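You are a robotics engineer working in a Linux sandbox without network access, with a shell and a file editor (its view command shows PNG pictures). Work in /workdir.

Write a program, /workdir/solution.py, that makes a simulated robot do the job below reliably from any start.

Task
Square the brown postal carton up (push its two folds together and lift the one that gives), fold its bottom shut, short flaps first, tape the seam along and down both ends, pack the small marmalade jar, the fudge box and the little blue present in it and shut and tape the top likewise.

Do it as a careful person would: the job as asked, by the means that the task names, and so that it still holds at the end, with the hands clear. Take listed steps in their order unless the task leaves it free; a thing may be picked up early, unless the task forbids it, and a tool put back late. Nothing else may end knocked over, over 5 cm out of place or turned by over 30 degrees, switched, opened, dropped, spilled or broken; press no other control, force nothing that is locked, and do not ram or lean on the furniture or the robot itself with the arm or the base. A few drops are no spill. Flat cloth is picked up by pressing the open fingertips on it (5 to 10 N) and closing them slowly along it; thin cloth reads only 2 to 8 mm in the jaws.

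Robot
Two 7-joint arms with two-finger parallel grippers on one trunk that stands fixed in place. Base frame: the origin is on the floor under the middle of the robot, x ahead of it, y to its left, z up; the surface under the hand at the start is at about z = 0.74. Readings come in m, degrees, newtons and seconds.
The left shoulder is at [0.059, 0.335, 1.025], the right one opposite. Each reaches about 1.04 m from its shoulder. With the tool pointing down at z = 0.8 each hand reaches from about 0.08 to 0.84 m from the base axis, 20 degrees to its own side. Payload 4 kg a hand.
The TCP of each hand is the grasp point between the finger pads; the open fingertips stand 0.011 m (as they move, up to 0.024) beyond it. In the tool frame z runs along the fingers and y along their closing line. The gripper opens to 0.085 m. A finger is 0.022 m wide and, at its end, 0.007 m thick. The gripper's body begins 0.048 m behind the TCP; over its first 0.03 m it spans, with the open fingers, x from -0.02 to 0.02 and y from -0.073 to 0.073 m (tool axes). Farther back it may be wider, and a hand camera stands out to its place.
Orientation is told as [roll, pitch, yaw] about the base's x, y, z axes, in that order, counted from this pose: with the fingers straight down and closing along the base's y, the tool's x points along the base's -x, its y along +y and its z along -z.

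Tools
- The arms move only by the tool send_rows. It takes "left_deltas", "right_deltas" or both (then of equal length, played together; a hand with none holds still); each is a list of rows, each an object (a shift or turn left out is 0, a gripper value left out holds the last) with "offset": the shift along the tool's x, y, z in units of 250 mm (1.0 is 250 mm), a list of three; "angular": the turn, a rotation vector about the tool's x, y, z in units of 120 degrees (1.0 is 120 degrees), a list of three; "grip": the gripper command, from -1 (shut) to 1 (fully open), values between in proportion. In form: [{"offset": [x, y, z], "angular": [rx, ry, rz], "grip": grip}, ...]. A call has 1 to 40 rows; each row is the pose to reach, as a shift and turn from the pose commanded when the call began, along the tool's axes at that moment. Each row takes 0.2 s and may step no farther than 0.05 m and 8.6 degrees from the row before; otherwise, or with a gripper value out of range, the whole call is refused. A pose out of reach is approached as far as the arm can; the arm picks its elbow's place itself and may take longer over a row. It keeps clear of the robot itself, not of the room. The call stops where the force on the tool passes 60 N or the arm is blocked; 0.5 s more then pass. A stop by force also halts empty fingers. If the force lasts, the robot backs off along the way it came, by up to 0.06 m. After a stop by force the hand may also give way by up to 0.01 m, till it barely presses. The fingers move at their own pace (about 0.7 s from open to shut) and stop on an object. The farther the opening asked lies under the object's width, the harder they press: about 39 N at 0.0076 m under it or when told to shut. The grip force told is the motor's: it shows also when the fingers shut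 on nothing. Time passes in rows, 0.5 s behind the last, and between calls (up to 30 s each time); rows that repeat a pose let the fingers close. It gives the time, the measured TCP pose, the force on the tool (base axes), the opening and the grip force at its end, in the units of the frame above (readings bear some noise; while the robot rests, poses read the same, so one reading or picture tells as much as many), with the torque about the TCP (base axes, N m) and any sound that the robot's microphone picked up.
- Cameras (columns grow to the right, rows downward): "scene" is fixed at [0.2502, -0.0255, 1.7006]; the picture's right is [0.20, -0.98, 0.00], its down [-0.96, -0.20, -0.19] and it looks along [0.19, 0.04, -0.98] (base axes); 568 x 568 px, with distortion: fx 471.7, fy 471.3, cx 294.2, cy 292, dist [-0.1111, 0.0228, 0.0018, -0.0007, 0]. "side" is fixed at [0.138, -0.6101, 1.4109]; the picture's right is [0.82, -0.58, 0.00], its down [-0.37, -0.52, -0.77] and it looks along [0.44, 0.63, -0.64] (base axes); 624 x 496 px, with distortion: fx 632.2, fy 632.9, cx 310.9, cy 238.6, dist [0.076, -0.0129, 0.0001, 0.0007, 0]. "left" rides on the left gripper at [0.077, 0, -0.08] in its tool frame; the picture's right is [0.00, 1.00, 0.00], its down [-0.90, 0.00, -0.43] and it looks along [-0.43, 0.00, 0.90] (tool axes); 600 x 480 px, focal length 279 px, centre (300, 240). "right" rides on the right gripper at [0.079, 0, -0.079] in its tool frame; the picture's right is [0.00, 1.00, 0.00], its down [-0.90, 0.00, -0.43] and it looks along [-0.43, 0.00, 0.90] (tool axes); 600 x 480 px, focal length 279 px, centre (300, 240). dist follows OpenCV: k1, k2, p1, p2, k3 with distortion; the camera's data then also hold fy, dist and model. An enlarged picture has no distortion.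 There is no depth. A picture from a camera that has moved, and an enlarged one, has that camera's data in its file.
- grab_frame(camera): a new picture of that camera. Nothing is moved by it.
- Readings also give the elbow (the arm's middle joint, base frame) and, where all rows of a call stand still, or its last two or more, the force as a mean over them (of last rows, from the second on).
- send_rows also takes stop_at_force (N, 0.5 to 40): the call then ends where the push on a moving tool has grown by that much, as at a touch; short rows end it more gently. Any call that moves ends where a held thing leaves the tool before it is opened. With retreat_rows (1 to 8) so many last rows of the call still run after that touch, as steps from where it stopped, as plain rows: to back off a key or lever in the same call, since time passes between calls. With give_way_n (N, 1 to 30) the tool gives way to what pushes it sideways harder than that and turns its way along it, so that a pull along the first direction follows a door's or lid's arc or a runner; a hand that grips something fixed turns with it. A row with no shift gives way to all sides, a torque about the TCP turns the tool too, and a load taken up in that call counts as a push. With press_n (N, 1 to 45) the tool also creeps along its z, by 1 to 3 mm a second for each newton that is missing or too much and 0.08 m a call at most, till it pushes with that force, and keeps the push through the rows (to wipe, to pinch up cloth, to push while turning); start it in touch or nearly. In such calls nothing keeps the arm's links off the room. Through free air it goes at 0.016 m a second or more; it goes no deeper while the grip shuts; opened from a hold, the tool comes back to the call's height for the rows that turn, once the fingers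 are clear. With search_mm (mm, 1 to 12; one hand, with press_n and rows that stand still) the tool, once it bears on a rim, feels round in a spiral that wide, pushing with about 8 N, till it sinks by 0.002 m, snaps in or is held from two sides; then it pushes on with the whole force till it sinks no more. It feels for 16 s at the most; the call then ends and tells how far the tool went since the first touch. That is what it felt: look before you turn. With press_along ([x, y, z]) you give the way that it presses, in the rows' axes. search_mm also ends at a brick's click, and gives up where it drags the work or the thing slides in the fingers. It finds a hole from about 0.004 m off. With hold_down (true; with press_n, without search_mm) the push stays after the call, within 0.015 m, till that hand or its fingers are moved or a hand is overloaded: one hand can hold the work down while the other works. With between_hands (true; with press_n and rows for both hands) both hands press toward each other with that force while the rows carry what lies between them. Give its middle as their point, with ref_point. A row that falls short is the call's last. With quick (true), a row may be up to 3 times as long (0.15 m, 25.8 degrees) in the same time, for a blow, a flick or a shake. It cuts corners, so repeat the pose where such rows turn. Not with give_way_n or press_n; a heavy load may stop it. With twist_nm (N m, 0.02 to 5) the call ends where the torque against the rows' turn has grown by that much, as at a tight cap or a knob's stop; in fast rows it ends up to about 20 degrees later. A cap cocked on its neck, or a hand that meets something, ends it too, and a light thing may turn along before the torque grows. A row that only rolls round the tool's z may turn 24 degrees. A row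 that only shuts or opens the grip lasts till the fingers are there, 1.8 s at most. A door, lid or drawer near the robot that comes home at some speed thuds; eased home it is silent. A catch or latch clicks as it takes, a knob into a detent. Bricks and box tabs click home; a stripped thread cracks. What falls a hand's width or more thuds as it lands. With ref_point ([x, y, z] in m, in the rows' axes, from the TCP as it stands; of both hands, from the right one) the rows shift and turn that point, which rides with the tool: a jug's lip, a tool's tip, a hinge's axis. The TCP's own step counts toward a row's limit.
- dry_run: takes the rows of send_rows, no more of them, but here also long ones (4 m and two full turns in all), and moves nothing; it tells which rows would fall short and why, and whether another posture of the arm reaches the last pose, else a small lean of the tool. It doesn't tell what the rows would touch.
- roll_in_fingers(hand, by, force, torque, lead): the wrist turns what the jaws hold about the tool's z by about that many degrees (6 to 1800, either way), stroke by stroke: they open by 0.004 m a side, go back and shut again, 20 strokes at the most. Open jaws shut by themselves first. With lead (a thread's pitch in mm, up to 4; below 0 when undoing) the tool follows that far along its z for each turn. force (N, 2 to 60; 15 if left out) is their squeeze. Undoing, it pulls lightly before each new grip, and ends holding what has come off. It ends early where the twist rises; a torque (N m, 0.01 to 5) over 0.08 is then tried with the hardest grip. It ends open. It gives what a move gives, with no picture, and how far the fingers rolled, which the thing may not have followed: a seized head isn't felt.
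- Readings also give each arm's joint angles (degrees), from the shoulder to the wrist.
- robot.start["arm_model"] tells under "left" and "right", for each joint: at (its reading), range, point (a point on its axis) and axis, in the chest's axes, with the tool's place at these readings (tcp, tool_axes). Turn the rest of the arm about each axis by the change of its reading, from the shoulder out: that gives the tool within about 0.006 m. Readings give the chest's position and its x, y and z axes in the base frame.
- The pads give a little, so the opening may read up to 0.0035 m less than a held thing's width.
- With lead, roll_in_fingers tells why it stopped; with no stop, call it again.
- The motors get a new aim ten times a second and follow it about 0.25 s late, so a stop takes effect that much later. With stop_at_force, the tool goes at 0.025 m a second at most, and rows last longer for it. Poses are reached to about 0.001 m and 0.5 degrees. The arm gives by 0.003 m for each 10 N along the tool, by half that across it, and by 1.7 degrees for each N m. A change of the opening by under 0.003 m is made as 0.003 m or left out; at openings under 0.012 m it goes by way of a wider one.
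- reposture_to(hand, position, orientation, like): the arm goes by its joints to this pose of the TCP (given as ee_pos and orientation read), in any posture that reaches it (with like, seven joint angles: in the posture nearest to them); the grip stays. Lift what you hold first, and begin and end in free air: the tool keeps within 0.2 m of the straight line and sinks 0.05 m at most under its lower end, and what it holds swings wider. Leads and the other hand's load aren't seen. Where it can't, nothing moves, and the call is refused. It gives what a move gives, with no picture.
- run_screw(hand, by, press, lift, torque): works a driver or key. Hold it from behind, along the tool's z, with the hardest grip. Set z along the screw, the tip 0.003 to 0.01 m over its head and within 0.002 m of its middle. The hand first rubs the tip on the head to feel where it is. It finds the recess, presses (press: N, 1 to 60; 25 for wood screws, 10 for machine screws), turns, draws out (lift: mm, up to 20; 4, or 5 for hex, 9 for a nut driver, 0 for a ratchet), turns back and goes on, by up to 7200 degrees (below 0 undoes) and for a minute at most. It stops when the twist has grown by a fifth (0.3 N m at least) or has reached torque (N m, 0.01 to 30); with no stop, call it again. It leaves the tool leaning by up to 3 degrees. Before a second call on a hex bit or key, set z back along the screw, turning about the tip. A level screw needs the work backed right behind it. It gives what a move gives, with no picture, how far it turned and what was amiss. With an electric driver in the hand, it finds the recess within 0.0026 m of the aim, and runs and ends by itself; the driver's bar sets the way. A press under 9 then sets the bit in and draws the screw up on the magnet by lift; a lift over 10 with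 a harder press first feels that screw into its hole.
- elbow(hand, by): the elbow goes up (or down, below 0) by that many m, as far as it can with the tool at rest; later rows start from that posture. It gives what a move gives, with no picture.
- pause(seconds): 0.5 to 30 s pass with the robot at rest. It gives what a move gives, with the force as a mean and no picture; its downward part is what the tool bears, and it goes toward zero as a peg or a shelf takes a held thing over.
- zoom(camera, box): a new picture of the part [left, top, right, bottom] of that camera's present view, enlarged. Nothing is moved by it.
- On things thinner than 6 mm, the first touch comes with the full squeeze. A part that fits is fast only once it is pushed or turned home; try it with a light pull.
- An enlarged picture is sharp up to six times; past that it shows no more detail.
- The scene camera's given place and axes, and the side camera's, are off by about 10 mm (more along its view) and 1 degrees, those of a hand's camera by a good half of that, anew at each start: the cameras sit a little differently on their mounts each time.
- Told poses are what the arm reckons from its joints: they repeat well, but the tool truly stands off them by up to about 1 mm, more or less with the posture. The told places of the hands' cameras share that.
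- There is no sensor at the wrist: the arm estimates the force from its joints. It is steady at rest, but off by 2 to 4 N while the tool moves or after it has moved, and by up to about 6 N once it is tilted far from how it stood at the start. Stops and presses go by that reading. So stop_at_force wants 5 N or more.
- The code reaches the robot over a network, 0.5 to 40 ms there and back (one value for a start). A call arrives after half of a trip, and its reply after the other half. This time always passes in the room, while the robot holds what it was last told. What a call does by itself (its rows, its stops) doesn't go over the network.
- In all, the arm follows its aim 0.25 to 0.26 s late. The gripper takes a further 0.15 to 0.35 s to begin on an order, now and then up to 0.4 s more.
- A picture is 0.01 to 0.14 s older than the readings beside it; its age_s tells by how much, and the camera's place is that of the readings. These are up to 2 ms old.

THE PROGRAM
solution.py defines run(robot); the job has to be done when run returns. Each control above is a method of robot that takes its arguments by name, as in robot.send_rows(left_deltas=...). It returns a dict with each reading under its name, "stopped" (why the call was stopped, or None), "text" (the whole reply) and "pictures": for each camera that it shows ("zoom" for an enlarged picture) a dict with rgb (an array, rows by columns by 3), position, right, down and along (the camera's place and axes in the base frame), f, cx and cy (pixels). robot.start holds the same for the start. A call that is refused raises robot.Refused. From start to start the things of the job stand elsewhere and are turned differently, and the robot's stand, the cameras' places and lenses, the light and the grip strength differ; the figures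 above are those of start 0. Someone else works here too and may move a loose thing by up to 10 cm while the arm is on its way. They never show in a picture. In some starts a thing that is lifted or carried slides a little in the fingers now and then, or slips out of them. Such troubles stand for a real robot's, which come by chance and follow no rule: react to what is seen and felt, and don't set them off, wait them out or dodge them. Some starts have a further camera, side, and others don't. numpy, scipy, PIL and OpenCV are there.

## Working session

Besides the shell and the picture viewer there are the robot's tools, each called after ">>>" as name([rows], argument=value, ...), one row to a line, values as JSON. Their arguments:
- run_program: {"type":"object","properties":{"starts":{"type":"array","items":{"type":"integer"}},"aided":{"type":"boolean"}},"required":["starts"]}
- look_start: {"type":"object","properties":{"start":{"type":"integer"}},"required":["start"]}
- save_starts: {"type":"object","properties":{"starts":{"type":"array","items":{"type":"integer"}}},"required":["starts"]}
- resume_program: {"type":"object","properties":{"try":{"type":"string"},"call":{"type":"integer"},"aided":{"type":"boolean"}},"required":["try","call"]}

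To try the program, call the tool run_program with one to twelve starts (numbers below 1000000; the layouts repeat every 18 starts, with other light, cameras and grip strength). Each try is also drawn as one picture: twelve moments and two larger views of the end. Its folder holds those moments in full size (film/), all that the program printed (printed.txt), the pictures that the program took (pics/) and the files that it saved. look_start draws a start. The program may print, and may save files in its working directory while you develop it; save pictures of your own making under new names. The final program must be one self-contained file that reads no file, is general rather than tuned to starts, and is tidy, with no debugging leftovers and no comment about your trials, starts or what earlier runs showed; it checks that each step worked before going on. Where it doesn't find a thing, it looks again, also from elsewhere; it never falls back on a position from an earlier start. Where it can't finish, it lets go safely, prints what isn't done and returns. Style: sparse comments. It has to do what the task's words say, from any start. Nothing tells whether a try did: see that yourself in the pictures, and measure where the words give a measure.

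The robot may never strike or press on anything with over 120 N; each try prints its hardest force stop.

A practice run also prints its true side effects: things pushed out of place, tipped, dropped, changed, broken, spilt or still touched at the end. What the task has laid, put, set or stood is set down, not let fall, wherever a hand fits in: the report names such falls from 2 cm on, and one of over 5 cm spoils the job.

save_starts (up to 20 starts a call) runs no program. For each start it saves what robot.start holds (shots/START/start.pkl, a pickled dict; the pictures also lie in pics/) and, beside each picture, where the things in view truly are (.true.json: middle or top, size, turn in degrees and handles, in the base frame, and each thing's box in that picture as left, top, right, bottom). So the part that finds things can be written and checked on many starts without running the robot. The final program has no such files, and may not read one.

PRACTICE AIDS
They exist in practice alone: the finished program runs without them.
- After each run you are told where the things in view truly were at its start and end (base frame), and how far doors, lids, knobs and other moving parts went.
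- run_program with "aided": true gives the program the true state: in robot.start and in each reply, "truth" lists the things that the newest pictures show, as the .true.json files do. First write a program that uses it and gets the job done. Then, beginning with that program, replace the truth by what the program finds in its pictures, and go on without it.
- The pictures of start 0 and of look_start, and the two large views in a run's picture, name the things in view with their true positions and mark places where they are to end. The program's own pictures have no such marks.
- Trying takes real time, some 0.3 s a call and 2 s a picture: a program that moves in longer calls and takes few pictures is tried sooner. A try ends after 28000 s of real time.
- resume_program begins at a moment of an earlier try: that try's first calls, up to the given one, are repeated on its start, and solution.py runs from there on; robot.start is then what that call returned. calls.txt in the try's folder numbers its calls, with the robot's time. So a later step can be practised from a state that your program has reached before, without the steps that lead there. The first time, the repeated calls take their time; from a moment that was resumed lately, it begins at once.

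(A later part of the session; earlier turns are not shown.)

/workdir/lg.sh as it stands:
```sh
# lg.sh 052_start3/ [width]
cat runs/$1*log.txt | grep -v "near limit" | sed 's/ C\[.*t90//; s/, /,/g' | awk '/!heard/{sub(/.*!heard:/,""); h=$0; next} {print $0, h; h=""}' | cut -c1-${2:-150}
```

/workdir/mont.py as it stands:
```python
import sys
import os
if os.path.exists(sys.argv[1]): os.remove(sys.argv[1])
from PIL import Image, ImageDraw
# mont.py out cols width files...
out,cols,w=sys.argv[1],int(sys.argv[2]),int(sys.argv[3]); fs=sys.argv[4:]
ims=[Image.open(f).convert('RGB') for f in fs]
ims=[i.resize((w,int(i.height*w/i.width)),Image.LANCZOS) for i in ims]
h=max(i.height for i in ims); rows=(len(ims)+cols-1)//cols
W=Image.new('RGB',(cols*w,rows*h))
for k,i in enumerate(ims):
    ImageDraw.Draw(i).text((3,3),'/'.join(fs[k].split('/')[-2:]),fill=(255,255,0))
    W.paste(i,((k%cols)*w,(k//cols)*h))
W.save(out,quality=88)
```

```bash
cd /workdir && sed -n 1,330p src/job.py
```

```text
LYING, BOTTOM_UP, UPRIGHT = LENGTH / 2 + BOARD, HEIGHT / 2 + FLAP, (HEIGHT + BOARD) / 2
TUBE_END = corners([BOTTOM_UP + 0.02], (-0.08, 0.08), [0])
WALL, RIM, TAB = LENGTH / 2 + BOARD, LENGTH / 2 - BOARD, 0.05

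# The gun's frame has its origin in the roller, x from the handle to the roller and z up as the gun lies.
ROLLER = 0.0115
GUN_SEEN = pose((-0.165, 0.034, -0.029))
GUN_GRIP = pose((-0.178, 0.034, 0.004), axes(-Z, X))
GUN_UPRIGHT = np.c_[-Z, X, -Y]
HUB = vec(-0.107, 0.059, 0.026)
# How far the roll and the wrist stand out behind the carton's top when a strip is begun.
GUN_BEHIND = np.r_[corners([0.285], (-0.03, 0.03), [0.012]), corners([0.27], (-0.1, -0.2, -0.28, -0.35), [0.09])]

# Each thing's width; where its foot is let go in the carton; and the hand's pose over its foot.
THINGS = {
    "jar": (0.052, pose((-0.038, 0, 2 * BOARD)), pose((0, 0, 0.045), turn(Y, 2) @ axes(-Z, X))),
    "fudge box": (0.047, pose((0.046, 0.037, 2 * BOARD + 0.009), turn(X, 21)),
                  pose((-0.012, 0, 0.03), turn(Y, -24) @ axes(-Z, X))),
    "present": (0.052, pose((0.048, -0.037, 2 * BOARD + 0.009), turn(X, -21)),
                pose((-0.014, 0, 0.032), turn(Y, -24) @ axes(-Z, X))),
}
HAND_POINTS = np.r_[corners([0], (-0.073, 0.073), [-0.06]), corners((-0.057, 0.091), (-0.017, 0.017), (-0.09, -0.13)),
                    corners((-0.035, 0.07), (-0.035, 0.035), (-0.15, -0.19))]


def overhead(T, height, pitch=25):
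    """The hand's pose with its camera so high above the frame's origin, at full pitch looking straight down."""
    return T @ pose(height * Z, turn(Y, -pitch) @ axes(-Z, X)) @ pose((-0.078, 0, 0.08))


def raised(poses, by):
    return {h: shifted(T, by * Z) for h, T in poses.items()}


def nudge(p):
    return pose(p[:3], Rot.from_rotvec(p[3:], degrees=True).as_matrix())


class Job:
    def __init__(self, robot):
        self.bot = Bot(robot)
        self.cameras = {h: Camera(robot.grab_frame(camera=h)["pictures"][h]) for h in HANDS}
        self.table = 0.74
        self.carton = self.work = flat(0.435, -0.175, self.table, 12)
        self.shape = dict(lying=True, shear=88, long=0, short=0, lower=0)
        self.places, self.leaflet = {}, None
        self.gun_grip, self.hub, self.gun_home = GUN_GRIP, None, None

    # Looking

    def look(self, hands=HANDS):
        return [View({**self.bot.last, **self.bot.robot.grab_frame(camera=h)}, h, self.cameras[h]) for h in hands]

    def stand_by(self, F=None, swing=15):
        level = shifted(self.work if F is None else F, 0.12 * Z)
        self.bot.fly(both(lambda h, s: level @ pose(R=turn(Y, swing * s)) @ pose((0, s * 0.2, 0.21), inward(h, 48, -1))),
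                     elbows={"left": -20, "right": -65})

    def survey(self):
        """Views the table from three sides, finds everything, and calibrates the hand cameras on the carton's edges."""
        def model(p):
            for h, q in zip(HANDS, (p[4:10], p[10:])):
                self.cameras[h].offset = nudge(q)
            return carton_at(flat(*p[:4]), **self.shape)

        for x, y in ((0.4, -0.2), (0.36, 0), (0.44, -0.3)):
            self.bot.fly(both(lambda h, s: overhead(flat(x, y + 0.2 * s, self.table, 180 + 15 * s), 0.42, 12)))
            views = self.look()
            F = find(views, "carton", vec(0.45, y, self.table), 0.3)[0]
            x, y = np.clip(F[:2, 3], (0.42, -0.26), (0.48, 0))
            self.bot.fly(both(lambda h, s: overhead(flat(x + 0.16, y + 0.21 * s, self.table, 0), 0.44, 15)))
            views += self.look()
            self.stand_by(flat(x, y, self.table, 0))
            views += self.look()
            F = find(views, "carton", F[:3, 3], 0.15)[0]
            p, share = fit_outline(views, "brown", model, np.r_[F[:3, 3], yaw_of(F), np.zeros(12)],
                                   vec(0.02, 0.02, 0.005, 3, *([0.004] * 3 + [0.4] * 3) * 2))
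            log("survey", share, p)
            if share > 0.75:
                break
            model(np.zeros(16))
        else:
            raise Trouble("no flat carton was found")
        self.table, self.carton = p[2], flat(*p[:4])
        for name in ("gun", *THINGS):
            self.places[name] = find(views, name, vec(0.45, -0.5 if name == "gun" else 0.15, self.table), 0.3)[0]
        self.leaflet = find_leaflet(views, self.table)
        self.choose_work_place(views)

    def clear_of_leaflet(self, points):
        """The work place, drawn back so far that these points of its frame are in front of the leaflet."""
        if self.leaflet is None:
            return self.work
        D = inv(self.leaflet) @ self.work
        P = apply(D, points)
        depth = np.max(P[(abs(P[:, 1]) < 0.25) & (P[:, 2] < 0.33), 0], initial=0)
        return self.work @ pose(-X * min(depth / D[0, 0], 0.12))

    def choose_work_place(self, views):
        """The spot within both arms' easy reach at which the carton stands on the table and clear of the tray."""
        middle, step = vec(0.45, -0.18, self.table), 0.005
        pale, brown, red = (from_above(views, c, middle, 0.25, step) for c in ("pale", "brown", "red"))

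        def cost(F):
            P = apply(inv(F), grid(0.25, step) + middle)
            return (100 * red[oblong(P, 0.145, 0.095) < 0].mean() + gap(F, self.work)[0]
                    + ramp(pale + brown, 0.5, 0.3)[oblong(P, 0.12, 0.08) < 0].mean())

        self.work = min((flat(x, y, self.table, 12) for x, y in corners(
            np.arange(0.435, 0.471, step), np.arange(-0.2, -0.174, step))), key=cost)
        log("work", self.work[:2, 3], cost(self.work))

    def fit_carton(self, views):
        shape, give = self.shape, 0.01 if self.shape["shear"] > 80 else 1

        def fit(F):
            return fit_outline(views, "brown", lambda p: carton_at(
                flat(p[0], p[1], self.table, p[2]), **{**shape, "shear": p[3], "long": p[4]}),
                vec(*F[:2, 3], yaw_of(F), shape["shear"], shape["long"]),
                vec(0.02, 0.02, 5, 8 * give, (15 if shape["long"] > 20 else 2) * give))

        p, share = fit(self.carton)
        if share < 0.7:
            p, share = max((p, share), fit(search_carton(views, self.carton, shape)), key=lambda result: result[1])
        fitted(self, p, share)
        if share > 0.55:
            self.carton = flat(p[0], p[1], self.table, p[2])
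            shape.update(shear=p[3], long=p[4])
        return share > 0.55

    def locate(self, **shape):
        """Stands back and finds the carton, which must by now have this shape."""
        self.shape.update(shape)
        for swing in (15, -5, 25):
            self.stand_by(swing=swing)
            if self.fit_carton(self.look()):
                return
        raise Trouble("the carton does not look as it should")

    def clearance(self, T):
        P = apply(inv(self.carton) @ T, HAND_POINTS)
        return np.maximum(oblong(P, WALL, WIDTH / 2 + BOARD), P[:, 2] - HEIGHT - FLAP - BOARD).min()

    def close_look(self, h, name, grasp, high):
        """Hovers over the thing until it is seen to lie still there. Returns its frame, turned to suit the hand."""
        bot, T, period = self.bot, self.places[name], LOOKS[name][1]
        lookouts = [flat(x, SIDE[h] * y - 0.2, self.table, 0) for x, y in ((0.45, 0.35), (0.55, 0.25), (0.45, 0.5), (0.42, 0.15))]

        def ease(T):
            fit = min(bot.route(h, goal, high)[0] for goal in (T @ grasp, overhead(T, 0.26)))
            return min(fit, 30) + 2000 * min(self.clearance(T @ grasp), 0.02)

        for _ in range(8):
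            T = max((T @ flat(0, 0, 0, a) for a in range(0, 360, max(period, 45))), key=ease)
            goal = bot.arms[h].within_reach(overhead(T, 0.26))
            bot.fly({h: goal}, 0 if near(bot.cmd[h], goal, 0.05, 30) else high)
            seen, score = find(self.look([h]), name, T[:3, 3], 0.14)
            spotted(self, name, seen, score, ease(T))
            seen = seen @ flat(0, 0, 0, round(wrap(yaw_of(T) - yaw_of(seen)) / period) * period)
            if score > FOUND and near(seen, T, 0.012, 10):
                self.places[name] = seen
                return seen
            while score <= FOUND and lookouts:
                bot.fly({h: bot.arms[h].within_reach(overhead(lookouts[0], 0.42))}, high)
                seen, score = find(self.look([h]), name, lookouts.pop(0)[:3, 3], 0.3)
            if score <= FOUND:
                break
            T = seen
        raise Trouble(f"the {name} was not found")

    # Holding

    def grasp(self, h, name, T, width, opening, squeezed):
        bot = self.bot
        bot.go({h: shifted(T, 0.06 * Z)}, 0.02, grip=opening)
        if not bot.move({h: T}, 0.005, stop_at_force=12):
            place = self.places[name]
            seen, score = match(self.look([h]), name, place[:3, 3], 0.04, 0.002, yaw_of(place) + vec(-8, 0, 8))
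            spotted(self, name, seen, score, 0)
            if score > FOUND and near(seen, place, 0.01, 20):
                bot.grip([h], squeezed)
                dbg(self, "grasp", bot.opening(h), bot.last[h + "_finger_force"])
                if abs(bot.opening(h) - width) < 0.004:
                    bot.holding[h] = name, bot.opening(h)
                    return True
                bot.grip([h], opening)
        bot.go({h: shifted(T, 0.08 * Z)}, 0.015)
        return False

    def release(self, h, opening):
        self.bot.holding.pop(h, None)
        self.bot.grip([h], opening)

    def rise(self, h, by):
        self.bot.go({h: shifted(self.bot.cmd[h], by * Z)}, 0.015)

    def after_slip(self, h, name):
        log("SLIP", name)
        self.places[name] = pose((*self.bot.cmd[h][:2, 3], self.table), self.places[name][:3, :3])
        self.release(h, 0.07)
        self.rise(h, 0.08)

    # Squaring and turning

    def folds(self, long, short, press):
        """The fingertips on the two outer folds, with the lower long and short walls raised by these angles."""
        K = blend(self.carton @ pose((0, (WIDTH - LENGTH) / 2, BOARD)),
                  self.clear_of_leaflet(TUBE_END) @ pose((0, WIDTH / 2, BOARD + 0.001)), np.clip((long - 15) / 65, 0, 1))
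        left, right = LENGTH * vec(0, cos(long), sin(long)), WIDTH * vec(0, -cos(short), sin(short))
        d = unit(left - right) * press / 2
        return {"left": K @ tip_at(left - d, inward("left", max(11, short - 26), -1), 0.05, 1),
                "right": K @ tip_at(right + d, inward("right", max(12, long - 36), -1), 0.05, 1)}

    def reach_folds(self):
        """Sets the fingers down beside the folds, and feels the table's height in doing so."""
        bot = self.bot
        for _ in range(5):
            before = self.carton
            bot.travel(raised(self.folds(0, 2, -0.02), 0.08), self.table + 0.2, grip=0.05)
            if not self.fit_carton(self.look()):
                self.locate()
            elif gap(before, self.carton)[0] < 0.01:
                beside = self.folds(0, 2, -0.02)
                if not bot.move(raised(beside, 0.008), 0.005, stop_at_force=12):
                    bot.move(raised(beside, -0.008), 0.001, stop_at_force=7)
                felt = bot.tip("left", -1)[2] - self.table
                log("felt", felt + self.table, bot.force("left"))
                if abs(felt) < 0.005:
                    self.table += felt
                    self.carton, self.work = shifted(self.carton, felt * Z), shifted(self.work, felt * Z)
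                    return
        raise Trouble("the fingers find no room beside the folds")

    def square(self):
        bot, folds = self.bot, self.folds
        for lift in (5, 8, 3.5, 11):
            self.reach_folds()
            bot.move(chain(folds(0, *k) for k in ((2, -0.02), (2, 0.008), (lift, 0.012), (lift, 0.03), (lift + 5, 0.03),
                                                  (18, 0.022), (25, 0.016))), 0.003)
            span = np.linalg.norm(bot.tip("left", 1) - bot.tip("right", 1))
            dbg(self, "25", span)
            if span < 0.355:
                break
            bot.go(chain([folds(0, 2, 0.008), folds(0, 2, -0.02)]), 0.005)
        else:
            raise Trouble("the carton does not open")
        bot.go(chain(folds(a, 25, np.interp(a, [0, 35, 65], [0.016, 0.008, 0.005])) for a in range(10, 81, 10)), 0.01, deg=4)
        # Folded card springs back by about 50 degrees, and less the longer it is held.
        bot.go(chain(folds(80, a, 0.003) for a in (35, 45, 51)), 0.006)
        dbg(self, "over")
        bot.pause(10)
        bot.go(chain([folds(82, a, 0.003) for a in (35, 20, 10)] + [folds(82, 7, -0.002)]), 0.008)
        bot.go({h: [shifted(T, self.work[:3, :3] @ (0, SIDE[h] * y, z)) for y, z in ((0.025, 0), (0.05, 0.06))]
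                for h, T in bot.cmd.items()}, 0.006)
        self.carton = self.clear_of_leaflet(TUBE_END) @ pose(0.007 * Y)
        self.locate(shear=4)

    def carry(self, goal, angle, before, after, offset=0.0):
        """Clamps the long walls, the left fingers as a pivot, turns the near end up and sets the carton down on the goal."""
        bot, F = self.bot, self.carton

        def clamp(t, lift, out):
            a = angle * t
            level = shifted(blend(F, goal, t), Z * (before * cos(a) + after * sin(a) + lift))
            middle, reach = turn(Y, a) @ (offset * X), (WIDTH / 2 + BOARD + out) * Y
            return {"left": level @ tip_at(middle + reach, turn(Y, 25) @ inward("left", 52, -1), 0, 1),
                    "right": level @ tip_at(middle - reach, turn(Y, a - angle / 1.8) @ inward("right", 54, -1), OPEN, 1)}

        bot.grip(["left"], 0)
        bot.go(clamp(0, 0.06, 0.04))
        bot.go(clamp(0, 0, 0.02), 0.015)
        bot.go(clamp(0, 0, -0.004), 0.004)
        dbg(self, "clamped")
        bot.go(chain(clamp(t, 0.012, -0.004) for t in np.linspace(0, 1, 10)), 0.015, deg=5)
        bot.go(clamp(1, 0.001, -0.004), 0.003)
        dbg(self, "down")
        bot.go(chain([clamp(1, 0.001, 0.015), clamp(1, 0.06, 0.04)]), 0.008)
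        self.carton = goal

    def turn_bottom_up(self):
        self.carry(self.work, 90, LYING, BOTTOM_UP)
        self.locate(lying=False)

    def turn_upright(self):
        self.carry(self.clear_of_leaflet(TUBE_END), 90, BOTTOM_UP, LYING)
        self.locate(lying=True, long=0, short=0, lower=90)
        self.carry(self.work, 90, LYING, UPRIGHT, -0.015)
        self.locate(lying=False)

    def middle(self):
        return shifted(self.carton, Z * (UPRIGHT if self.shape["lower"] else BOTTOM_UP))

    def bring_to(self, goal):
        for _ in range(3):
            if near(self.carton, goal, 0.012, 5):
                return self.middle()
            self.carry(goal, 0, max(self.middle()[2, 3] - self.table, 0.075), 0)
            self.locate()
        raise Trouble("the carton could not be brought to its place")

    # Flaps

    def fold_short(self, angle, seconds):
        bot, F = self.bot, self.bring_to(self.work)

        def fingers(a, off=0.0):
            r, out = np.interp(a, [20, 70], [0.055, 0.042]), BOARD / 2 + off
            x = (LENGTH + BOARD) / 2 - r * sin(a) + out * cos(a)
            z = HEIGHT / 2 - BOARD + r * cos(a) + out * sin(a)
            tilts = {"left": turn(X, -np.interp(a, [30, 100], [22, 10])) @ turn(Y, np.interp(a, [30, 100], [0, 5])),
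                     "right": turn(X, -6) @ turn(Y, -np.interp(a, [0, 70, 100, 145], [8, 22, 22, 12]))}
            return both(lambda h, s: F @ tip_at((s * x, -0.011, z), tilts[h] @ axes(-Z, X), 0,
                                                s * np.interp(a, [70, 90], [-1, 1])))

        bot.travel(raised(fingers(0, 0.02), 0.03), F[2, 3] + 0.2, grip=0)
        bot.go(fingers(0, 0.02), 0.008)
        bot.go(chain(map(fingers, np.linspace(0, angle, 11))), 0.006)
        dbg(self, "short")
        bot.pause(seconds)
        bot.go(chain([fingers(120), fingers(90), fingers(60, 0.005), fingers(50, 0.04)]), 0.012)
        bot.go(raised(bot.cmd, 0.05))
        self.locate(short=85)

    def fold_long(self):
        """False if the flaps jam, as they do on the edge of a short flap that has sprung back too far."""
        bot, F, w = self.bot, self.bring_to(self.work), 0.07

        def fingers(a, off=0.0):
```

```bash
cd /workdir && sed -n 331,640p src/job.py; cat src/dev.py
```

```text
            r, out = np.interp(a, [40, 70], [0.06, 0.04]), BOARD / 2 + off
            y = (WIDTH + BOARD) / 2 - r * sin(a) + out * cos(a)
            z = HEIGHT / 2 + r * cos(a) + out * sin(a)
            return both(lambda h, s: F @ tip_at((0, s * y, z), inward(h, 40, -1), w, np.interp(a, [45, 55], [1, -1])))

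        bot.travel(fingers(0, 0.025), grip=w)
        if bot.move(chain(map(fingers, (0, 15, 30, 45))), 0.005, stop_at_force=28):
            dbg(self, "jam")
            bot.go(fingers(0, 0.025), 0.01)
            self.locate()
            return False
        bot.go(chain(map(fingers, (55, 65, 75, 90, 96))), 0.006)
        dbg(self, "long")
        bot.pause(6)
        bot.go(chain([fingers(70), fingers(45), fingers(25, 0.01)]), 0.012)
        self.locate(long=52)
        return True

    def fold(self):
        for angle, seconds in ((145, 15), (148, 30), (151, 30)):
            self.fold_short(angle, seconds)
            if self.fold_long():
                return
        raise Trouble("the long flaps jam on the short ones")

    def hold_shut(self, F):
        def fingers(z, w):
            return {"left": F @ tip_at((-0.045, 0, UPRIGHT + z), turn(Z, 60) @ inward("left", 25, -1), w, -1)}

        self.bot.travel(fingers(0.085, 0.07), grip=0.07)
        self.bot.go(fingers(0.025, 0.07), 0.008)
        self.bot.go(fingers(0.012, 0.045), 0.003, grip=0.045)
        self.bot.go(fingers(-0.005, 0.045), 0.004)
        dbg(self, "hold")

    # Taping

    def gun_raised(self, G, t):
        """The hand with the gun tipped up about its nose, which stays on the table lest the gun swing in the fingers."""
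        stand = flat(0.46, min(-0.56, self.work[1, 3] - 0.35), G[2, 3] + 0.001, -30)
        return blend(G, stand, t) @ about(vec(ROLLER, 0, -0.029), Y, 45 * t) @ self.gun_grip

    def gun_ready(self):
        return flat(0.42, self.work[1, 3] - 0.21, self.table + 0.23, -30) @ pose(R=GUN_UPRIGHT) @ GUN_GRIP

    def find_gun(self):
        return self.close_look("right", "gun", inv(GUN_SEEN) @ GUN_GRIP, self.table + 0.3) @ inv(GUN_SEEN)

    def lift_gun(self):
        bot, self.gun_grip = self.bot, GUN_GRIP
        ring = 0.036 * np.array([(cos(a), sin(a), 0) for a in range(0, 360, 10)])
        for _ in range(6):
            G = self.find_gun()
            if not self.grasp("right", "gun", G @ GUN_GRIP, 0.022, 0.06, 0):
                continue
            if self.gun_home is None:
                self.gun_home = G
            held = bot.measured("right") @ inv(GUN_GRIP)
            p, share = fit_outline(self.look(["right"]), "hub", lambda p: apply(held @ nudge(p), [ring]),
                                   np.r_[HUB, 0, 0, 0], vec(0.004, 0.004, 0.004, 2, 2, 0.01), (60, 30, 12, 5))
            log("hub", p, share)
            self.hub = apply(nudge(p), ring)
            try:
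                bot.go({"right": [self.gun_raised(G, t) for t in np.linspace(0, 1, 10)]}, 0.012, deg=3)
                return self.rise("right", 0.05)
            except Slipped:
                self.after_slip("right", "gun")
        raise Trouble("the tape gun could not be lifted")

    def check_gun(self):
        """Sees by the roll's hub how the gun has slid or swung between the fingers."""
        hand, before = self.bot.measured("right"), inv(self.gun_grip)
        p, share = fit_outline(self.look(["right"]), "hub", lambda p: apply(hand @ nudge(p) @ before, [self.hub]),
                               np.zeros(6), vec(0.01, 0.002, 0.001, 1, 10, 2), (80, 40, 15, 5))
        log("slid", p, share)
        if share > 0.4:
            self.gun_grip = inv(nudge(p * (1, 0, 1, 0, 1, 0)) @ before)

    def withdraw_gun(self):
        self.bot.go({"right": self.gun_ready()}, 0.025, deg=4)
        self.bot.reposture("right", shifted(self.gun_raised(self.gun_home, 1), 0.05 * Z), 10)

    def put_gun_back(self):
        bot = self.bot
        for _ in range(5):
            try:
                if "right" not in bot.holding:
                    if near(self.find_gun() @ GUN_SEEN, self.gun_home @ GUN_SEEN, 0.02, 10):
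                        self.gun_home = None
                        return
                    self.lift_gun()
                self.check_gun()
                bot.go({"right": [self.gun_raised(self.gun_home, t) for t in np.linspace(1, 0, 10)]}, 0.01, deg=3)
                self.release("right", 0.06)
                self.places["gun"] = self.gun_home @ GUN_SEEN
                self.rise("right", 0.12)
            except Slipped:
                self.after_slip("right", "gun")
        raise Trouble("the tape gun could not be put back")

    def lay_tape(self, F):
        """One strip: up the far wall, along the seam and down the near wall, where it is cut."""
        bot, r, top = self.bot, ROLLER, shifted(F, UPRIGHT * Z)

        def gun(x, z, lean):
            return top @ pose((x, 0, z), turn(Y, -lean) @ GUN_UPRIGHT) @ self.gun_grip

        def roll(*keys, step=0.004):
            bot.heard = ""
            bot.go({"right": [gun(*key) for key in keys]}, step, deg=2 + 100 * step)
            give = (inv(top) @ bot.measured("right") @ inv(self.gun_grip))[:3, 3] - (keys[-1][0], 0, keys[-1][1])
            dbg(self, np.round(keys[-1], 4).tolist(), give)
            return give

        def meet_wall(s, z, lean, enough):
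            for x in s * (WALL + r - np.arange(0.011, 0.018, 0.002)):
                if s * roll((x, z, lean))[0] > enough:
                    break
            return x

        def rest(x, y, z):
            return top @ tip_at((x, y, z), inward("left", 35, -1), 0.03, -1)

        def push(off):
            return top @ tip_at((-WALL - off, 0, -0.05), turn(X, -12) @ turn(Y, -12) @ axes(-Z, -X), OPEN, -1)

        roll((WALL + 0.01, 0.05, -10), (WALL + r + 0.015, 0.02, -16), step=0.025)
        roll((WALL + r + 0.01, -TAB - 0.001, -16), step=0.012)
        self.check_gun()
        x = meet_wall(1, -TAB, -16, 0.007)
        roll((x, -0.012, -16))
        roll((x + 0.002, 0, -15), (WALL + 0.004, r + 0.001, -14), (RIM, r + 0.003, -10))
        for z in r - np.arange(0.001, 0.012, 0.002):
            give = roll((RIM - 0.008, z, -6))[2]
            if give > 0.003:
                break
        r += z + give - ROLLER - 0.001
        roll((0.02, r - 0.0025, 5), step=0.006)
        bot.go({"left": shifted(bot.cmd["left"], 0.03 * Z)}, 0.01)
        ahead = (inv(top) @ self.work)[0, 3]
        if ahead > 0.008:
            # The left hand slides the carton away from the robot, to give the gun room at the near wall.
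            bot.travel({"left": shifted(push(0.03), 0.1 * Z)}, grip=OPEN)
            bot.go({"left": [push(0.02), push(0.005)]}, 0.012)
            bot.go({"left": push(0)}, 0.003)
            top, self.carton = top @ pose(ahead * X), self.carton @ pose(ahead * X)
            bot.go({"left": push(-0.002), "right": gun(0.02 - ahead / 3, r - 0.0025, 5)}, 0.004)
            dbg(self, "pushed", ahead)
            bot.go({"left": [push(0.02), shifted(push(0.03), 0.1 * Z)]}, 0.015)
        bot.travel({"left": rest(-0.05, 0.09, 0.03)}, grip=0.03)
        bot.go({"left": [rest(0.04, 0.09, 0.02), rest(0.04, 0.06, 0.01)]})
        bot.go({"left": rest(0.04, 0.06, -0.01)}, 0.004)
        roll((-0.075, r - 0.004, 18), step=0.006)
        self.check_gun()
        r = ROLLER
        roll((-RIM + 0.005, r - 0.007, 40))
        roll((-RIM - 0.01, r - 0.005, 46), (-WALL - 0.016, 0.002, 51), (-WALL - r - 0.012, -0.003, 54),
             (-WALL - r - 0.01, -0.014, 55))
        x = meet_wall(-1, -0.014, 56, 0.0053)
        roll((x, -TAB + 0.004, 56))
        for more, lean in ((0, 38), (0.002, 32), (0.004, 26), (0.007, 20)):
            roll((x - 0.007 + more, -TAB + 0.002, lean + 10), (x - 0.007 + more, -TAB + 0.002, lean))
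            if "snap" in bot.heard:
                break
        else:
            raise Trouble("the tape was not cut")
        roll((-WALL - 0.04, -0.05, 34), (-WALL - 0.035, 0.04, 20), (-0.05, 0.06, 5), step=0.02)

    def taped(self):
        """Whether tape is seen along the seam and down both end walls."""
        bot, top, views = self.bot, shifted(self.middle(), UPRIGHT * Z), []
        for at, R in (((0.16, 0.03, 0.105), turn(X, -25) @ axes(-Z, X)),
                      ((-0.16, 0.02, 0.05), turn(X, -10) @ turn(Y, -20) @ axes(-Z, -X))):
            bot.travel({"left": bot.arms["left"].within_reach(top @ pose(at, R))}, top[2, 3] + 0.11)
            views += self.look(["left"])
        bot.go({"left": shifted(bot.cmd["left"], 0.05 * Z)})
        shares = []
        for s, view in zip((1, -1), views):
            for P in (corners([s * WALL], (-0.01, 0.01), np.linspace(-0.038, -0.012, 8)),
                      corners(s * np.linspace(0, 0.095, 12), (-0.01, 0.01), [0])):
                shares.append(1 - sample(view.maps["brown"], view.project(apply(top, [P]))).mean())
        log("taped", np.array(shares))
        return min(shares) > 0.75

    def tape(self):
        bot = self.bot
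        for _ in range(4):
            F = self.bring_to(self.clear_of_leaflet(GUN_BEHIND + Z * (self.middle()[2, 3] + UPRIGHT - self.table)))
            self.hold_shut(F)
            self.lift_gun()
            try:
                bot.reposture("right", self.gun_ready(), -50)
                self.lay_tape(F)
                self.withdraw_gun()
            except Slipped:
                self.after_slip("right", "gun")
            self.rise("left", 0.08)
            self.put_gun_back()
            self.locate(shear=0, long=88, short=90)
            done = self.shape["long"] > 70 and self.taped()
            self.locate()
            if done:
                return
        raise Trouble("the tape does not hold all along")

    # Packing

    def pack(self, name):
        bot, high = self.bot, self.table + 0.26
        width, place, grasp = THINGS[name]
        self.bring_to(self.work)
        for _ in range(7):
            T = self.close_look("left", name, grasp, high) @ pose(0.003 * Z) @ grasp
            if not self.grasp("left", name, T, width, width + 0.02, width - 0.007):
                continue
            goal = self.carton @ place @ grasp
            way = [self.carton @ pose((place[0, 3], 0, z)) @ grasp for z in (0.225, 0.15)] + [shifted(goal, 0.07 * Z)]
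            with suppress(Slipped):
                self.rise("left", 0.08)
                bot.travel({"left": way[0]}, high)
                bot.go({"left": way}, 0.012, deg=5)
                bot.move({"left": shifted(goal, -0.003 * Z)}, 0.004, stop_at_force=8)
            dbg(self, "placed", bot.measured("left")[2, 3] - goal[2, 3])
            if near(bot.measured("left"), goal, 0.08, 10):
                break
            self.after_slip("left", name)
        else:
            raise Trouble(f"the {name} could not be carried to the carton")
        self.release("left", width + 0.009)
        bot.go({"left": way[-1]}, 0.008)
        bot.go({"left": way[::-1]}, 0.02, deg=5)
        if name == "jar":
            self.slide_jar(place[0, 3])
        self.locate()

    def slide_jar(self, x):
        """Sees to it that the jar stands so far along the carton's middle line."""
        bot, F, width = self.bot, shifted(self.carton, 2 * BOARD * Z), THINGS["jar"][0]

        def hand(p, up):
            back = unit((np.clip(p[0], -0.036, 0) - p[0], -p[1], 0.09))
            return {"left": F @ pose(p + 0.045 * Z + up * back, axes(-back, X))}

        for _ in range(4):
            bot.travel(hand(-0.025 * X, 0.2), grip=width + 0.012)
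            seen, score = find(self.look(["left"]), "jar", F[:3, 3] - 0.003 * Z, 0.08)
            p = apply(inv(F), seen[:3, 3]) * (1, 1, 0)
            log("jar at", p, score)
            if score < FOUND:
                raise Trouble("the jar is not seen standing in the carton")
            if abs(p[0] - x) < 0.007 and abs(p[1]) < 0.02:
                return
            bot.go(raised(hand(p, 0), 0.07), 0.012)
            if not bot.move(hand(p, 0), 0.004, stop_at_force=10):
                bot.grip(["left"], width - 0.006)
                bot.go(chain([hand(p, 0.003), hand(x * X, 0.003), hand(x * X, -0.002)]), 0.003)
                bot.grip(["left"], width + 0.008)
            self.rise("left", 0.07)
        raise Trouble("the jar could not be moved out of the flaps' way")

    def fold_top(self):
        # The jar is too tall to stay where a short flap swings in.
        self.slide_jar(-0.011)
        self.locate()
        self.fold()

    def let_go(self):
        """Puts back what is held and takes the hands out of the way."""
        bot = self.bot
        bot.move({h: shifted(T, 0.1 * Z) if h in bot.holding else T @ pose(-0.06 * Z) for h, T in bot.cmd.items()}, 0.01)
        if "right" in bot.holding:
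            if not near(bot.cmd["right"], self.gun_raised(self.gun_home, 1), 0.3, 60):
                self.withdraw_gun()
            self.put_gun_back()
        if "left" in bot.holding:
            name, width = bot.holding["left"]
            T = self.places[name] @ THINGS[name][2]
            bot.travel({"left": shifted(T, 0.06 * Z)}, self.table + 0.27)
            bot.move({"left": T}, 0.004, stop_at_force=8)
            self.release("left", width + 0.02)
        bot.move({h: shifted(T, Z * max(self.table + 0.26 - T[2, 3], 0)) for h, T in bot.cmd.items()}, 0.015)
        self.stand_by()


def run(robot):
    job = Job(Spy(robot))
    steps = [("find the things", job.survey), ("square the carton", job.square),
             ("turn it bottom up", job.turn_bottom_up), ("fold the bottom", job.fold), ("tape the bottom", job.tape),
             ("turn it upright", job.turn_upright),
             *((f"pack the {name}", lambda name=name: job.pack(name)) for name in THINGS),
             ("fold the top", job.fold_top), ("tape the top", job.tape)]
    steps = resumed(job, steps)
    for k, (name, step) in enumerate(steps):
        mark(job, name)
        try:
            step()
        except (Trouble, robot.Refused) as trouble:
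            print(f"Stopped: {trouble}. Not done: {', '.join(name for name, _ in steps[k:])}.")
            with suppress(Trouble, robot.Refused):
                job.let_go()
            return
    print("The carton is packed, and taped shut at the bottom and the top.")

import pickle
_LOG=open('log.txt','w')
def log(*a):
    _LOG.write(' '.join(str(np.round(x,4).tolist()) if isinstance(x,(np.ndarray,float)) else str(x) for x in a)+'\n'); _LOG.flush()
def save(name,r):
    p=next(iter(r['pictures'].values()))
    cv2.imwrite(name+'.png',p['rgb'][...,::-1])
    pickle.dump(dict(p,truth=r.get('truth')),open(name+'.pkl','wb'))
def tr(r):
    return {t['name'].replace('brown postal carton','c').strip():t for t in r.get('truth',[])}
def extra(r):
    s=''
    for k in r:
        if not any(w in k for w in ('ee_pos','orientation','force','torque','opening','joint','elbow','chest','truth','pictures','text','clock','stopped','arm_model')): s+=' !%s:%s'%(k,r[k])
    if r['stopped']: s+=' STOP '+r['stopped'][11:75]
    return s
class Spy:
    def __init__(s,robot): s.r=robot; s.start=robot.start; s.Refused=robot.Refused; s.n=0; s.last=robot.start; s.truths=[]
    def __getattr__(s,k):
        def f(**kw):
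            r=getattr(s.r,k)(**kw); s.n+=1
            if k not in('grab_frame','zoom','dry_run') and extra(r): log('   #%d'%s.n,extra(r)); open('texts.txt','a').write(r['text'][:600]+'\n\n')
            if 'left_opening' in r: s.last=r
            if k=='grab_frame':
                s.truths.append(tr(r))
                c=kw['camera']; p=r['pictures'][c]; cv2.imwrite('g%03d_%s.png'%(s.n,c),p['rgb'][...,::-1])
                pickle.dump(dict({**s.last,**r},pictures={c:{a:b for a,b in p.items() if a!='rgb'}}),open('g%03d_%s.pkl'%(s.n,c),'wb'))
            return r
        return f
def state(b,tag=''):
    r=b.last; T=tr(r)
    s='#%d %s'%(getattr(b.robot,'n',0),tag)
    if 'c' in T: s+=' C%s y%s t%s'%(T['c']['centre'],T['c'].get('yaw'),T['c'].get('tilt'))
    s+=' '+' '.join('%s=%d'%(''.join(w[0] for w in n.split()[1:]),round(t['now'])) for n,t in sorted(T.items()) if 'now' in t and abs(t['now'])>2.5 and abs(t['now']-90)>1.5 and n not in('c left wall','c right wall'))
    s+=' FL%s FR%s'%(np.round(r['left_wrist_force']).astype(int).tolist(),np.round(r['right_wrist_force']).astype(int).tolist())
    if 'red tape gun' in T and b.opening('right')<0.03 and b.opening('right')>0.015: s+=' g%s'%(apply(inv(b.measured('right')),T['red tape gun']['centre'])*1000).round().astype(int).tolist()
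    log(s)
def joints(b): log('   q',*[np.round(b.last[h+'_joint angles']).astype(int).tolist() for h in HANDS])
def snap(b,name,cams=('side',)):
    for c in cams:
        r=b.robot.grab_frame(camera=c); save(name+'_'+c,r)
        if 'truth' in r: b.last['truth']=r['truth']
def gun(b,tag=''):
    r=b.last; T=tr(r); g=T.get('red tape gun',{})
    s='#%d %s gun %s y%s t%s FR%s TR%s op%.4f q%s'%(getattr(b.robot,'n',0),tag,g.get('centre'),g.get('yaw'),g.get('tilt'),r['right_wrist_force'],r['right_torque'],r['right_opening'],np.round(r['right_joint angles']).astype(int).tolist())
    if g: s+=' inhand %s'%apply(inv(b.measured('right')),g['centre']).round(3).tolist()
    s+=' '.join(str(T[n]) for n in T if 'tape' in n and 'gun' not in n)
    log(s)
def zoom(b,name,P,w=220,cam='side'):
    if not hasattr(b,'cam'): b.cam=b.robot.grab_frame(camera=cam)['pictures'][cam]
    p=b.cam
    d=np.asarray(P)-p['position']; u,v=p['f']*(d@p['right'])/(d@p['along'])+p['cx'],p['f']*(d@p['down'])/(d@p['along'])+p['cy']
    r=b.robot.zoom(camera=cam,box=[int(u-w/2),int(v-w/2),int(u+w/2),int(v+w/2)]); save(name,r)

QUIET=[False]
def dbg(j,tag,*a):
    if QUIET[0]: return
    b=j.bot; state(b,str(tag)+' '+' '.join(str(np.round(x,4).tolist()) for x in a))
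    m=[(h,np.round(b.last[h+'_joint angles']).astype(int).tolist()) for h in HANDS if b.arms[h].margin(np.array(b.last[h+'_joint angles']))<12]
    if m: log('   near limit',m)

def seen_truth(j):
    T={}
    for t in j.bot.robot.truths[-2:]: T.update(t)
    return T
def fitted(j,p,share):
    T=seen_truth(j); s=''
    if 'c' in T and 'c back wall' in T:
        m=(np.array(T['c']['centre'])+T['c back wall']['centre'])/2
        s='err %s yaw %s shear %.0f'%(((p[:2]-m[:2])*1000).round(1),T['c']['yaw'],T['c back wall']['now']-90)
        s+=' '+' '.join('%s=%d'%(''.join(w[0] for w in n.split()[1:]),round(t['now'])) for n,t in sorted(T.items()) if 'flap' in n and abs(t['now'])>2.5 and abs(t['now']-90)>1.5)
    log('  #%d fit'%j.bot.robot.n,p[:2].round(3),p[2:].round(1),'%.2f'%share,s)
def spotted(j,name,F,score,ease):
    t=[v for k,v in seen_truth(j).items() if name in k and 'tray' not in k]; s=''
    if t:
        D=inv(flat(*t[0]['centre'],t[0]['yaw'])@pose((-.023,-.017,0) if name=='gun' else (0,0,0)))@F
        s='err %s %.0f'%((D[:2,3]*1000).round(1),wrap(yaw_of(D),LOOKS[name][1]))
    log('  #%d spot'%j.bot.robot.n,name,F[:2,3].round(3),'%.0f score %.2f ease %.0f'%(yaw_of(F),score,ease),s)
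def mark(j,name):
    log('==',name,'#%d'%j.bot.robot.n,j.bot.last['clock'])
    d={k:v for k,v in j.__dict__.items() if k not in('bot','cameras')}; d['cams']={h:c.__dict__ for h,c in j.cameras.items()}
    pickle.dump((name,d),open('state%d.pkl'%j.bot.robot.n,'wb'))
def resumed(j,steps):
    if not STATE: return steps[:UPTO]
    import base64
    name,d=pickle.loads(base64.b64decode(STATE))
    for h,c in d.pop('cams').items(): j.cameras[h].__dict__.update(c)
    j.__dict__.update(d)
    return steps[[n for n,_ in steps].index(name):][:UPTO]
```

```bash
cd /workdir && ls runs/054_start3/ | grep -E "g2[6-9]|g3" | grep png | tr '\n' ' '; bash lg.sh 054_start3/ 170 | tail -42; tail -32 runs/054_start3/calls.txt | cut -c1-140; python3 mont.py v/a.jpg 3 560 runs/054_start3/g296_right.png runs/054_start3/g302_right.png runs/054_start3/g307_right.png
```

```text
g261_right.png g278_right.png g291_right.png g293_right.png g296_right.png g299_right.png g302_right.png g305_right.png g307_right.png g310_right.png   #216 fit [0.438,-0.174] [12.6,0.2,-0.7] 0.95 err [1.8 1.3] yaw 12.0 shear -0  
#219 short  ltf=140 rtf=140 FL[-2,1,4] FR[2,2,3] 
  #226 fit [0.438,-0.174] [12.6,0.6,-0.8] 0.98 err [1.6 1.1] yaw 12.0 shear -0 ltf=86 rtf=85 
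#229 long  ftf=87 FL[0,-3,8] FR[-1,2,11] 
  #234 fit [0.437,-0.174] [12.3,0.4,51.6] 0.93 err [1.1 0.9] yaw 12.0 shear -0 btf=52 ftf=51 ltf=87 rtf=87 
== tape the top #234 562.2 
#238 clamped  btf=52 ftf=51 ltf=87 rtf=87 FL[-4,10,3] FR[0,-8,-1] 
#240 down  btf=52 ftf=51 ltf=87 rtf=87 FL[-3,10,4] FR[2,-6,3] 
  #244 fit [0.338,-0.195] [11.9,0.3,50.6] 0.97 err [1.9 1.7] yaw 12.0 shear -0 btf=52 ftf=51 ltf=87 rtf=87 
#248 hold   FL[-2,1,9] FR[0,1,-1] 
  #250 spot gun [0.374,-0.674] 15 score 0.74 ease 70 err [-1.1  0.8] 0 
  #253 spot gun [0.376,-0.675] 15 score 0.42 ease 0 err [ 0.6 -0.7] 0 
#254 grasp 0.022 27.9  FL[-2,1,9] FR[-2,-1,2] g[37,-17,4] 
hub [-0.1075,0.058,0.0232,-0.5882,-1.6588,0.0] 1.0 
#259 [0.135,0.02,-16.0] [0.0005,0.0007,-0.001]  FL[-2,1,9] FR[2,-2,-4] g[37,-18,4] 
#260 [0.13,-0.051,-16.0] [-0.0004,0.0004,-0.0007]  FL[-2,1,9] FR[1,-1,-5] g[37,-18,4] 
slid [-0.0003,0.0002,-0.0014,-0.0106,-1.0834,-0.3978] 0.913 
#262 [0.109,-0.05,-16.0] [0.0057,-0.0005,-0.0012]  FL[-2,1,9] FR[6,0,-5] g[38,-19,4] rip
#263 [0.107,-0.05,-16.0] [0.0071,-0.0005,-0.0019]  FL[-2,1,9] FR[6,-1,-5] g[37,-19,4] 
#264 [0.107,-0.012,-16.0] [0.0055,-0.0009,-0.0016]  FL[-2,1,9] FR[6,0,-8] g[37,-19,5] rip,rip
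#265 [0.1015,0.0145,-10.0] [-0.0001,0.0003,0.0006]  FL[-2,1,9] FR[3,1,-3] g[38,-18,4] 
#266 [0.0935,0.0105,-6.0] [-0.0023,0.0019,0.0042]  FL[-2,1,8] FR[4,-1,7] g[38,-18,5] rip
#267 [0.02,0.0112,5.0] [-0.0008,0.0021,0.0037]  FL[-2,1,9] FR[4,0,5] g[39,-18,4] rip,rip
#272 pushed 0.0992  FL[-8,-1,2] FR[1,-1,4] g[38,-17,4] rip,rip
#277 [-0.075,0.0097,18.0] [0.002,0.0028,0.0045]  FL[-5,6,17] FR[4,1,9] g[38,-19,4] rip,rip,rip
slid [0.0004,-0.0002,-0.0004,-0.055,0.4063,-0.6419] 0.8986 
#279 [-0.0965,0.0045,40.0] [0.0025,0.0006,0.0032]  FL[-5,6,17] FR[4,-1,0] g[37,-20,4] rip
#280 [-0.13,-0.014,55.0] [-0.0007,0.0005,-0.0009]  FL[-5,6,17] FR[1,-2,-4] g[37,-17,3] rip
#281 [-0.109,-0.014,56.0] [-0.0069,0.0028,-0.0016]  FL[-2,4,15] FR[-5,-4,-3] g[38,-15,2] rip
#282 [-0.109,-0.046,56.0] [-0.006,0.0033,-0.0005]  FL[-2,4,15] FR[-5,-1,-3] g[37,-15,3] rip
#283 [-0.116,-0.048,38.0] [-0.0033,0.0005,-0.0007]  FL[-3,4,15] FR[-2,-2,-4] g[38,-16,3] snap
#284 [-0.05,0.06,5.0] [0.0008,0.0005,0.0001]  FL[-3,4,15] FR[1,-1,-6] g[37,-18,4] 
SLIP gun thud STOP ght hand): the held thing left the tool; the commanded pose is n
  #291 spot gun [0.529,-0.448] 165 score 0.14 ease 49 err [100.8  67.5] 23 
   #294  !right hand out of reach,approached as far as the arm can:row 22 (row 22: joint 6 at its end (1 is at the shoulder); short by 0.004 m and 3.0 degrees) 
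  #296 spot gun [0.641,-0.469] 141 score 0.32 ease 7 err [-0.9 15.1] -1 
   #297  !right hand out of reach,approached as far as the arm can:row 4 (row 4: joint 6 at its end (1 is at the shoulder); short by 0.019 m and 0.0 degrees) 
   #300  !right hand out of reach,approached as far as the arm can:row 23 (row 23: joint 6 at its end (1 is at the shoulder); short by 0.002 m and 5.0 degrees) 
  #302 spot gun [0.641,-0.47] 141 score 0.32 ease 2 err [-1.2 15.4] -1 
   #303  !right hand out of reach,approached as far as the arm can:row 4 (row 4: joint 6 at its end (1 is at the shoulder); short by 0.027 m and 0.0 degrees) 
  #307 spot gun [0.641,-0.469] 142 score 0.31 ease 18 err [-0.7 15.5] -0 
   #308  !right hand out of reach,approached as far as the arm can:row 4 (row 4: joint 6 at its end (1 is at the shoulder); short by 0.006 m and 1.0 degrees) 
284 684.6 s send_rows
285 687.4 s send_rows
286 689.4 s reposture_to
287 691.3 s send_rows
288 693.1 s send_rows
289 694.8 s send_rows
290 700.8 s send_rows
291 700.8 s grab_frame
292 704.1 s send_rows
293 704.1 s grab_frame
294 710.6 s send_rows
295 712.0 s send_rows
296 712.0 s grab_frame
297 714.5 s send_rows
298 719.4 s send_rows
299 719.5 s grab_frame
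300 725.3 s send_rows
301 727.4 s send_rows
302 727.5 s grab_frame
303 730.5 s send_rows
304 735.7 s send_rows
305 735.7 s grab_frame
306 742.7 s send_rows
307 742.8 s grab_frame
308 745.9 s send_rows
309 750.6 s send_rows
310 750.6 s grab_frame
311 753.0 s send_rows
312 753.8 s send_rows
313 759.3 s send_rows
314 761.4 s reposture_to
315 765.2 s reposture_to
```

View /workdir/v/a.jpg

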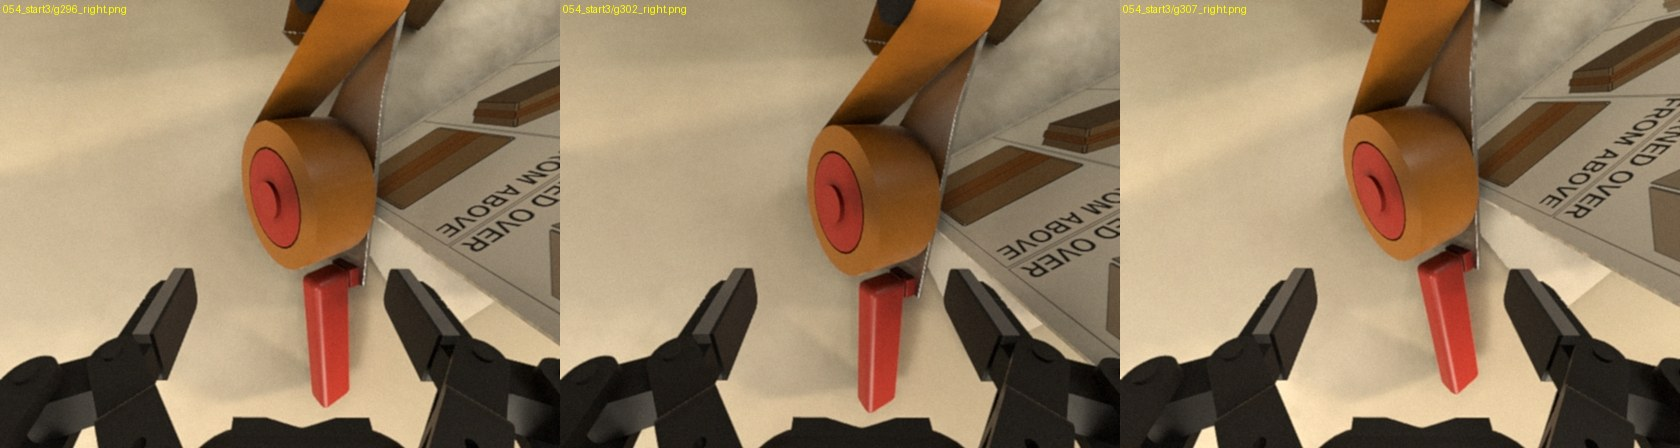

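```bash
cd /workdir && grep -n -A3 -B1 "#28[5-9]" runs/054_start3/log.txt | cut -c1-260 | head -20; grep -n -B1 -A6 "left the tool" runs/054_start3/texts.txt | cut -c1-700 | tail -30; ls runs/054_start3/ | grep -v "^g" | tr '\n' ' '; ls runs/054_start3/film
```

```text
149-#284 [-0.05, 0.06, 5.0] [0.0008, 0.0005, 0.0001] C[0.419, -0.103, 0.797] y12.0 t90  FL[-3, 4, 15] FR[1, -1, -6] g[37, -18, 4]
150:   #286  !heard:thud STOP ght hand): the held thing left the tool; the commanded pose is n
151-SLIP gun
152-  #291 spot gun [0.529, -0.448] 165 score 0.14 ease 49 err [100.8  67.5] 23
153-   #294  !right hand out of reach, approached as far as the arm can:row 22 (row 22: joint 6 at its end (1 is at the shoulder); short by 0.004 m and 3.0 degrees)
calls.txt film film.png log.txt pics printed.txt solution.py state129.pkl state13.pkl state149.pkl state168.pkl state185.pkl state2.pkl state203.pkl state234.pkl state27.pkl state37.pkl state55.pkl texts.txt 00_0s.png
01_31s.png
02_72s.png
03_102s.png
04_144s.png
05_183s.png
06_243s.png
07_307s.png
08_390s.png
09_487s.png
10_640s.png
11_765s.png
```

```bash
cd /workdir && grep -n -B1 -A6 "left the tool" runs/052_start3/texts.txt | cut -c1-700 | tail -12;  grep -n -B1 -A6 "left the tool" runs/053*/texts.txt | cut -c1-700 | tail -12; grep "==" runs/052_start3/log.txt; grep "==" runs/054_start3/log.txt; sed -n '268,278p' runs/052_start3/calls.txt
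```

```text
== find the things #2 0.0
== square the carton #13 18.2
== turn it bottom up #27 71.3
== fold the bottom #37 90.4
== tape the bottom #54 147.8
== turn it upright #124 311.2
== pack the jar #144 353.0
== pack the fudge box #160 392.2
== pack the present #176 427.6
== make room for the flaps #193 471.2
== fold the top #205 497.8
== tape the top #223 559.6
== find the things #2 0.0
== square the carton #13 17.8
== turn it bottom up #27 69.1
== fold the bottom #37 88.3
== tape the bottom #55 148.4
== turn it upright #129 315.2
== pack the jar #149 357.2
== pack the fudge box #168 396.9
== pack the present #185 432.9
== fold the top #203 475.7
== tape the top #234 562.2
268 672.7 s send_rows
269 674.2 s send_rows
270 676.4 s send_rows
271 679.5 s send_rows
272 683.3 s send_rows
273 686.0 s send_rows
274 690.4 s reposture_to
275 692.6 s send_rows
```

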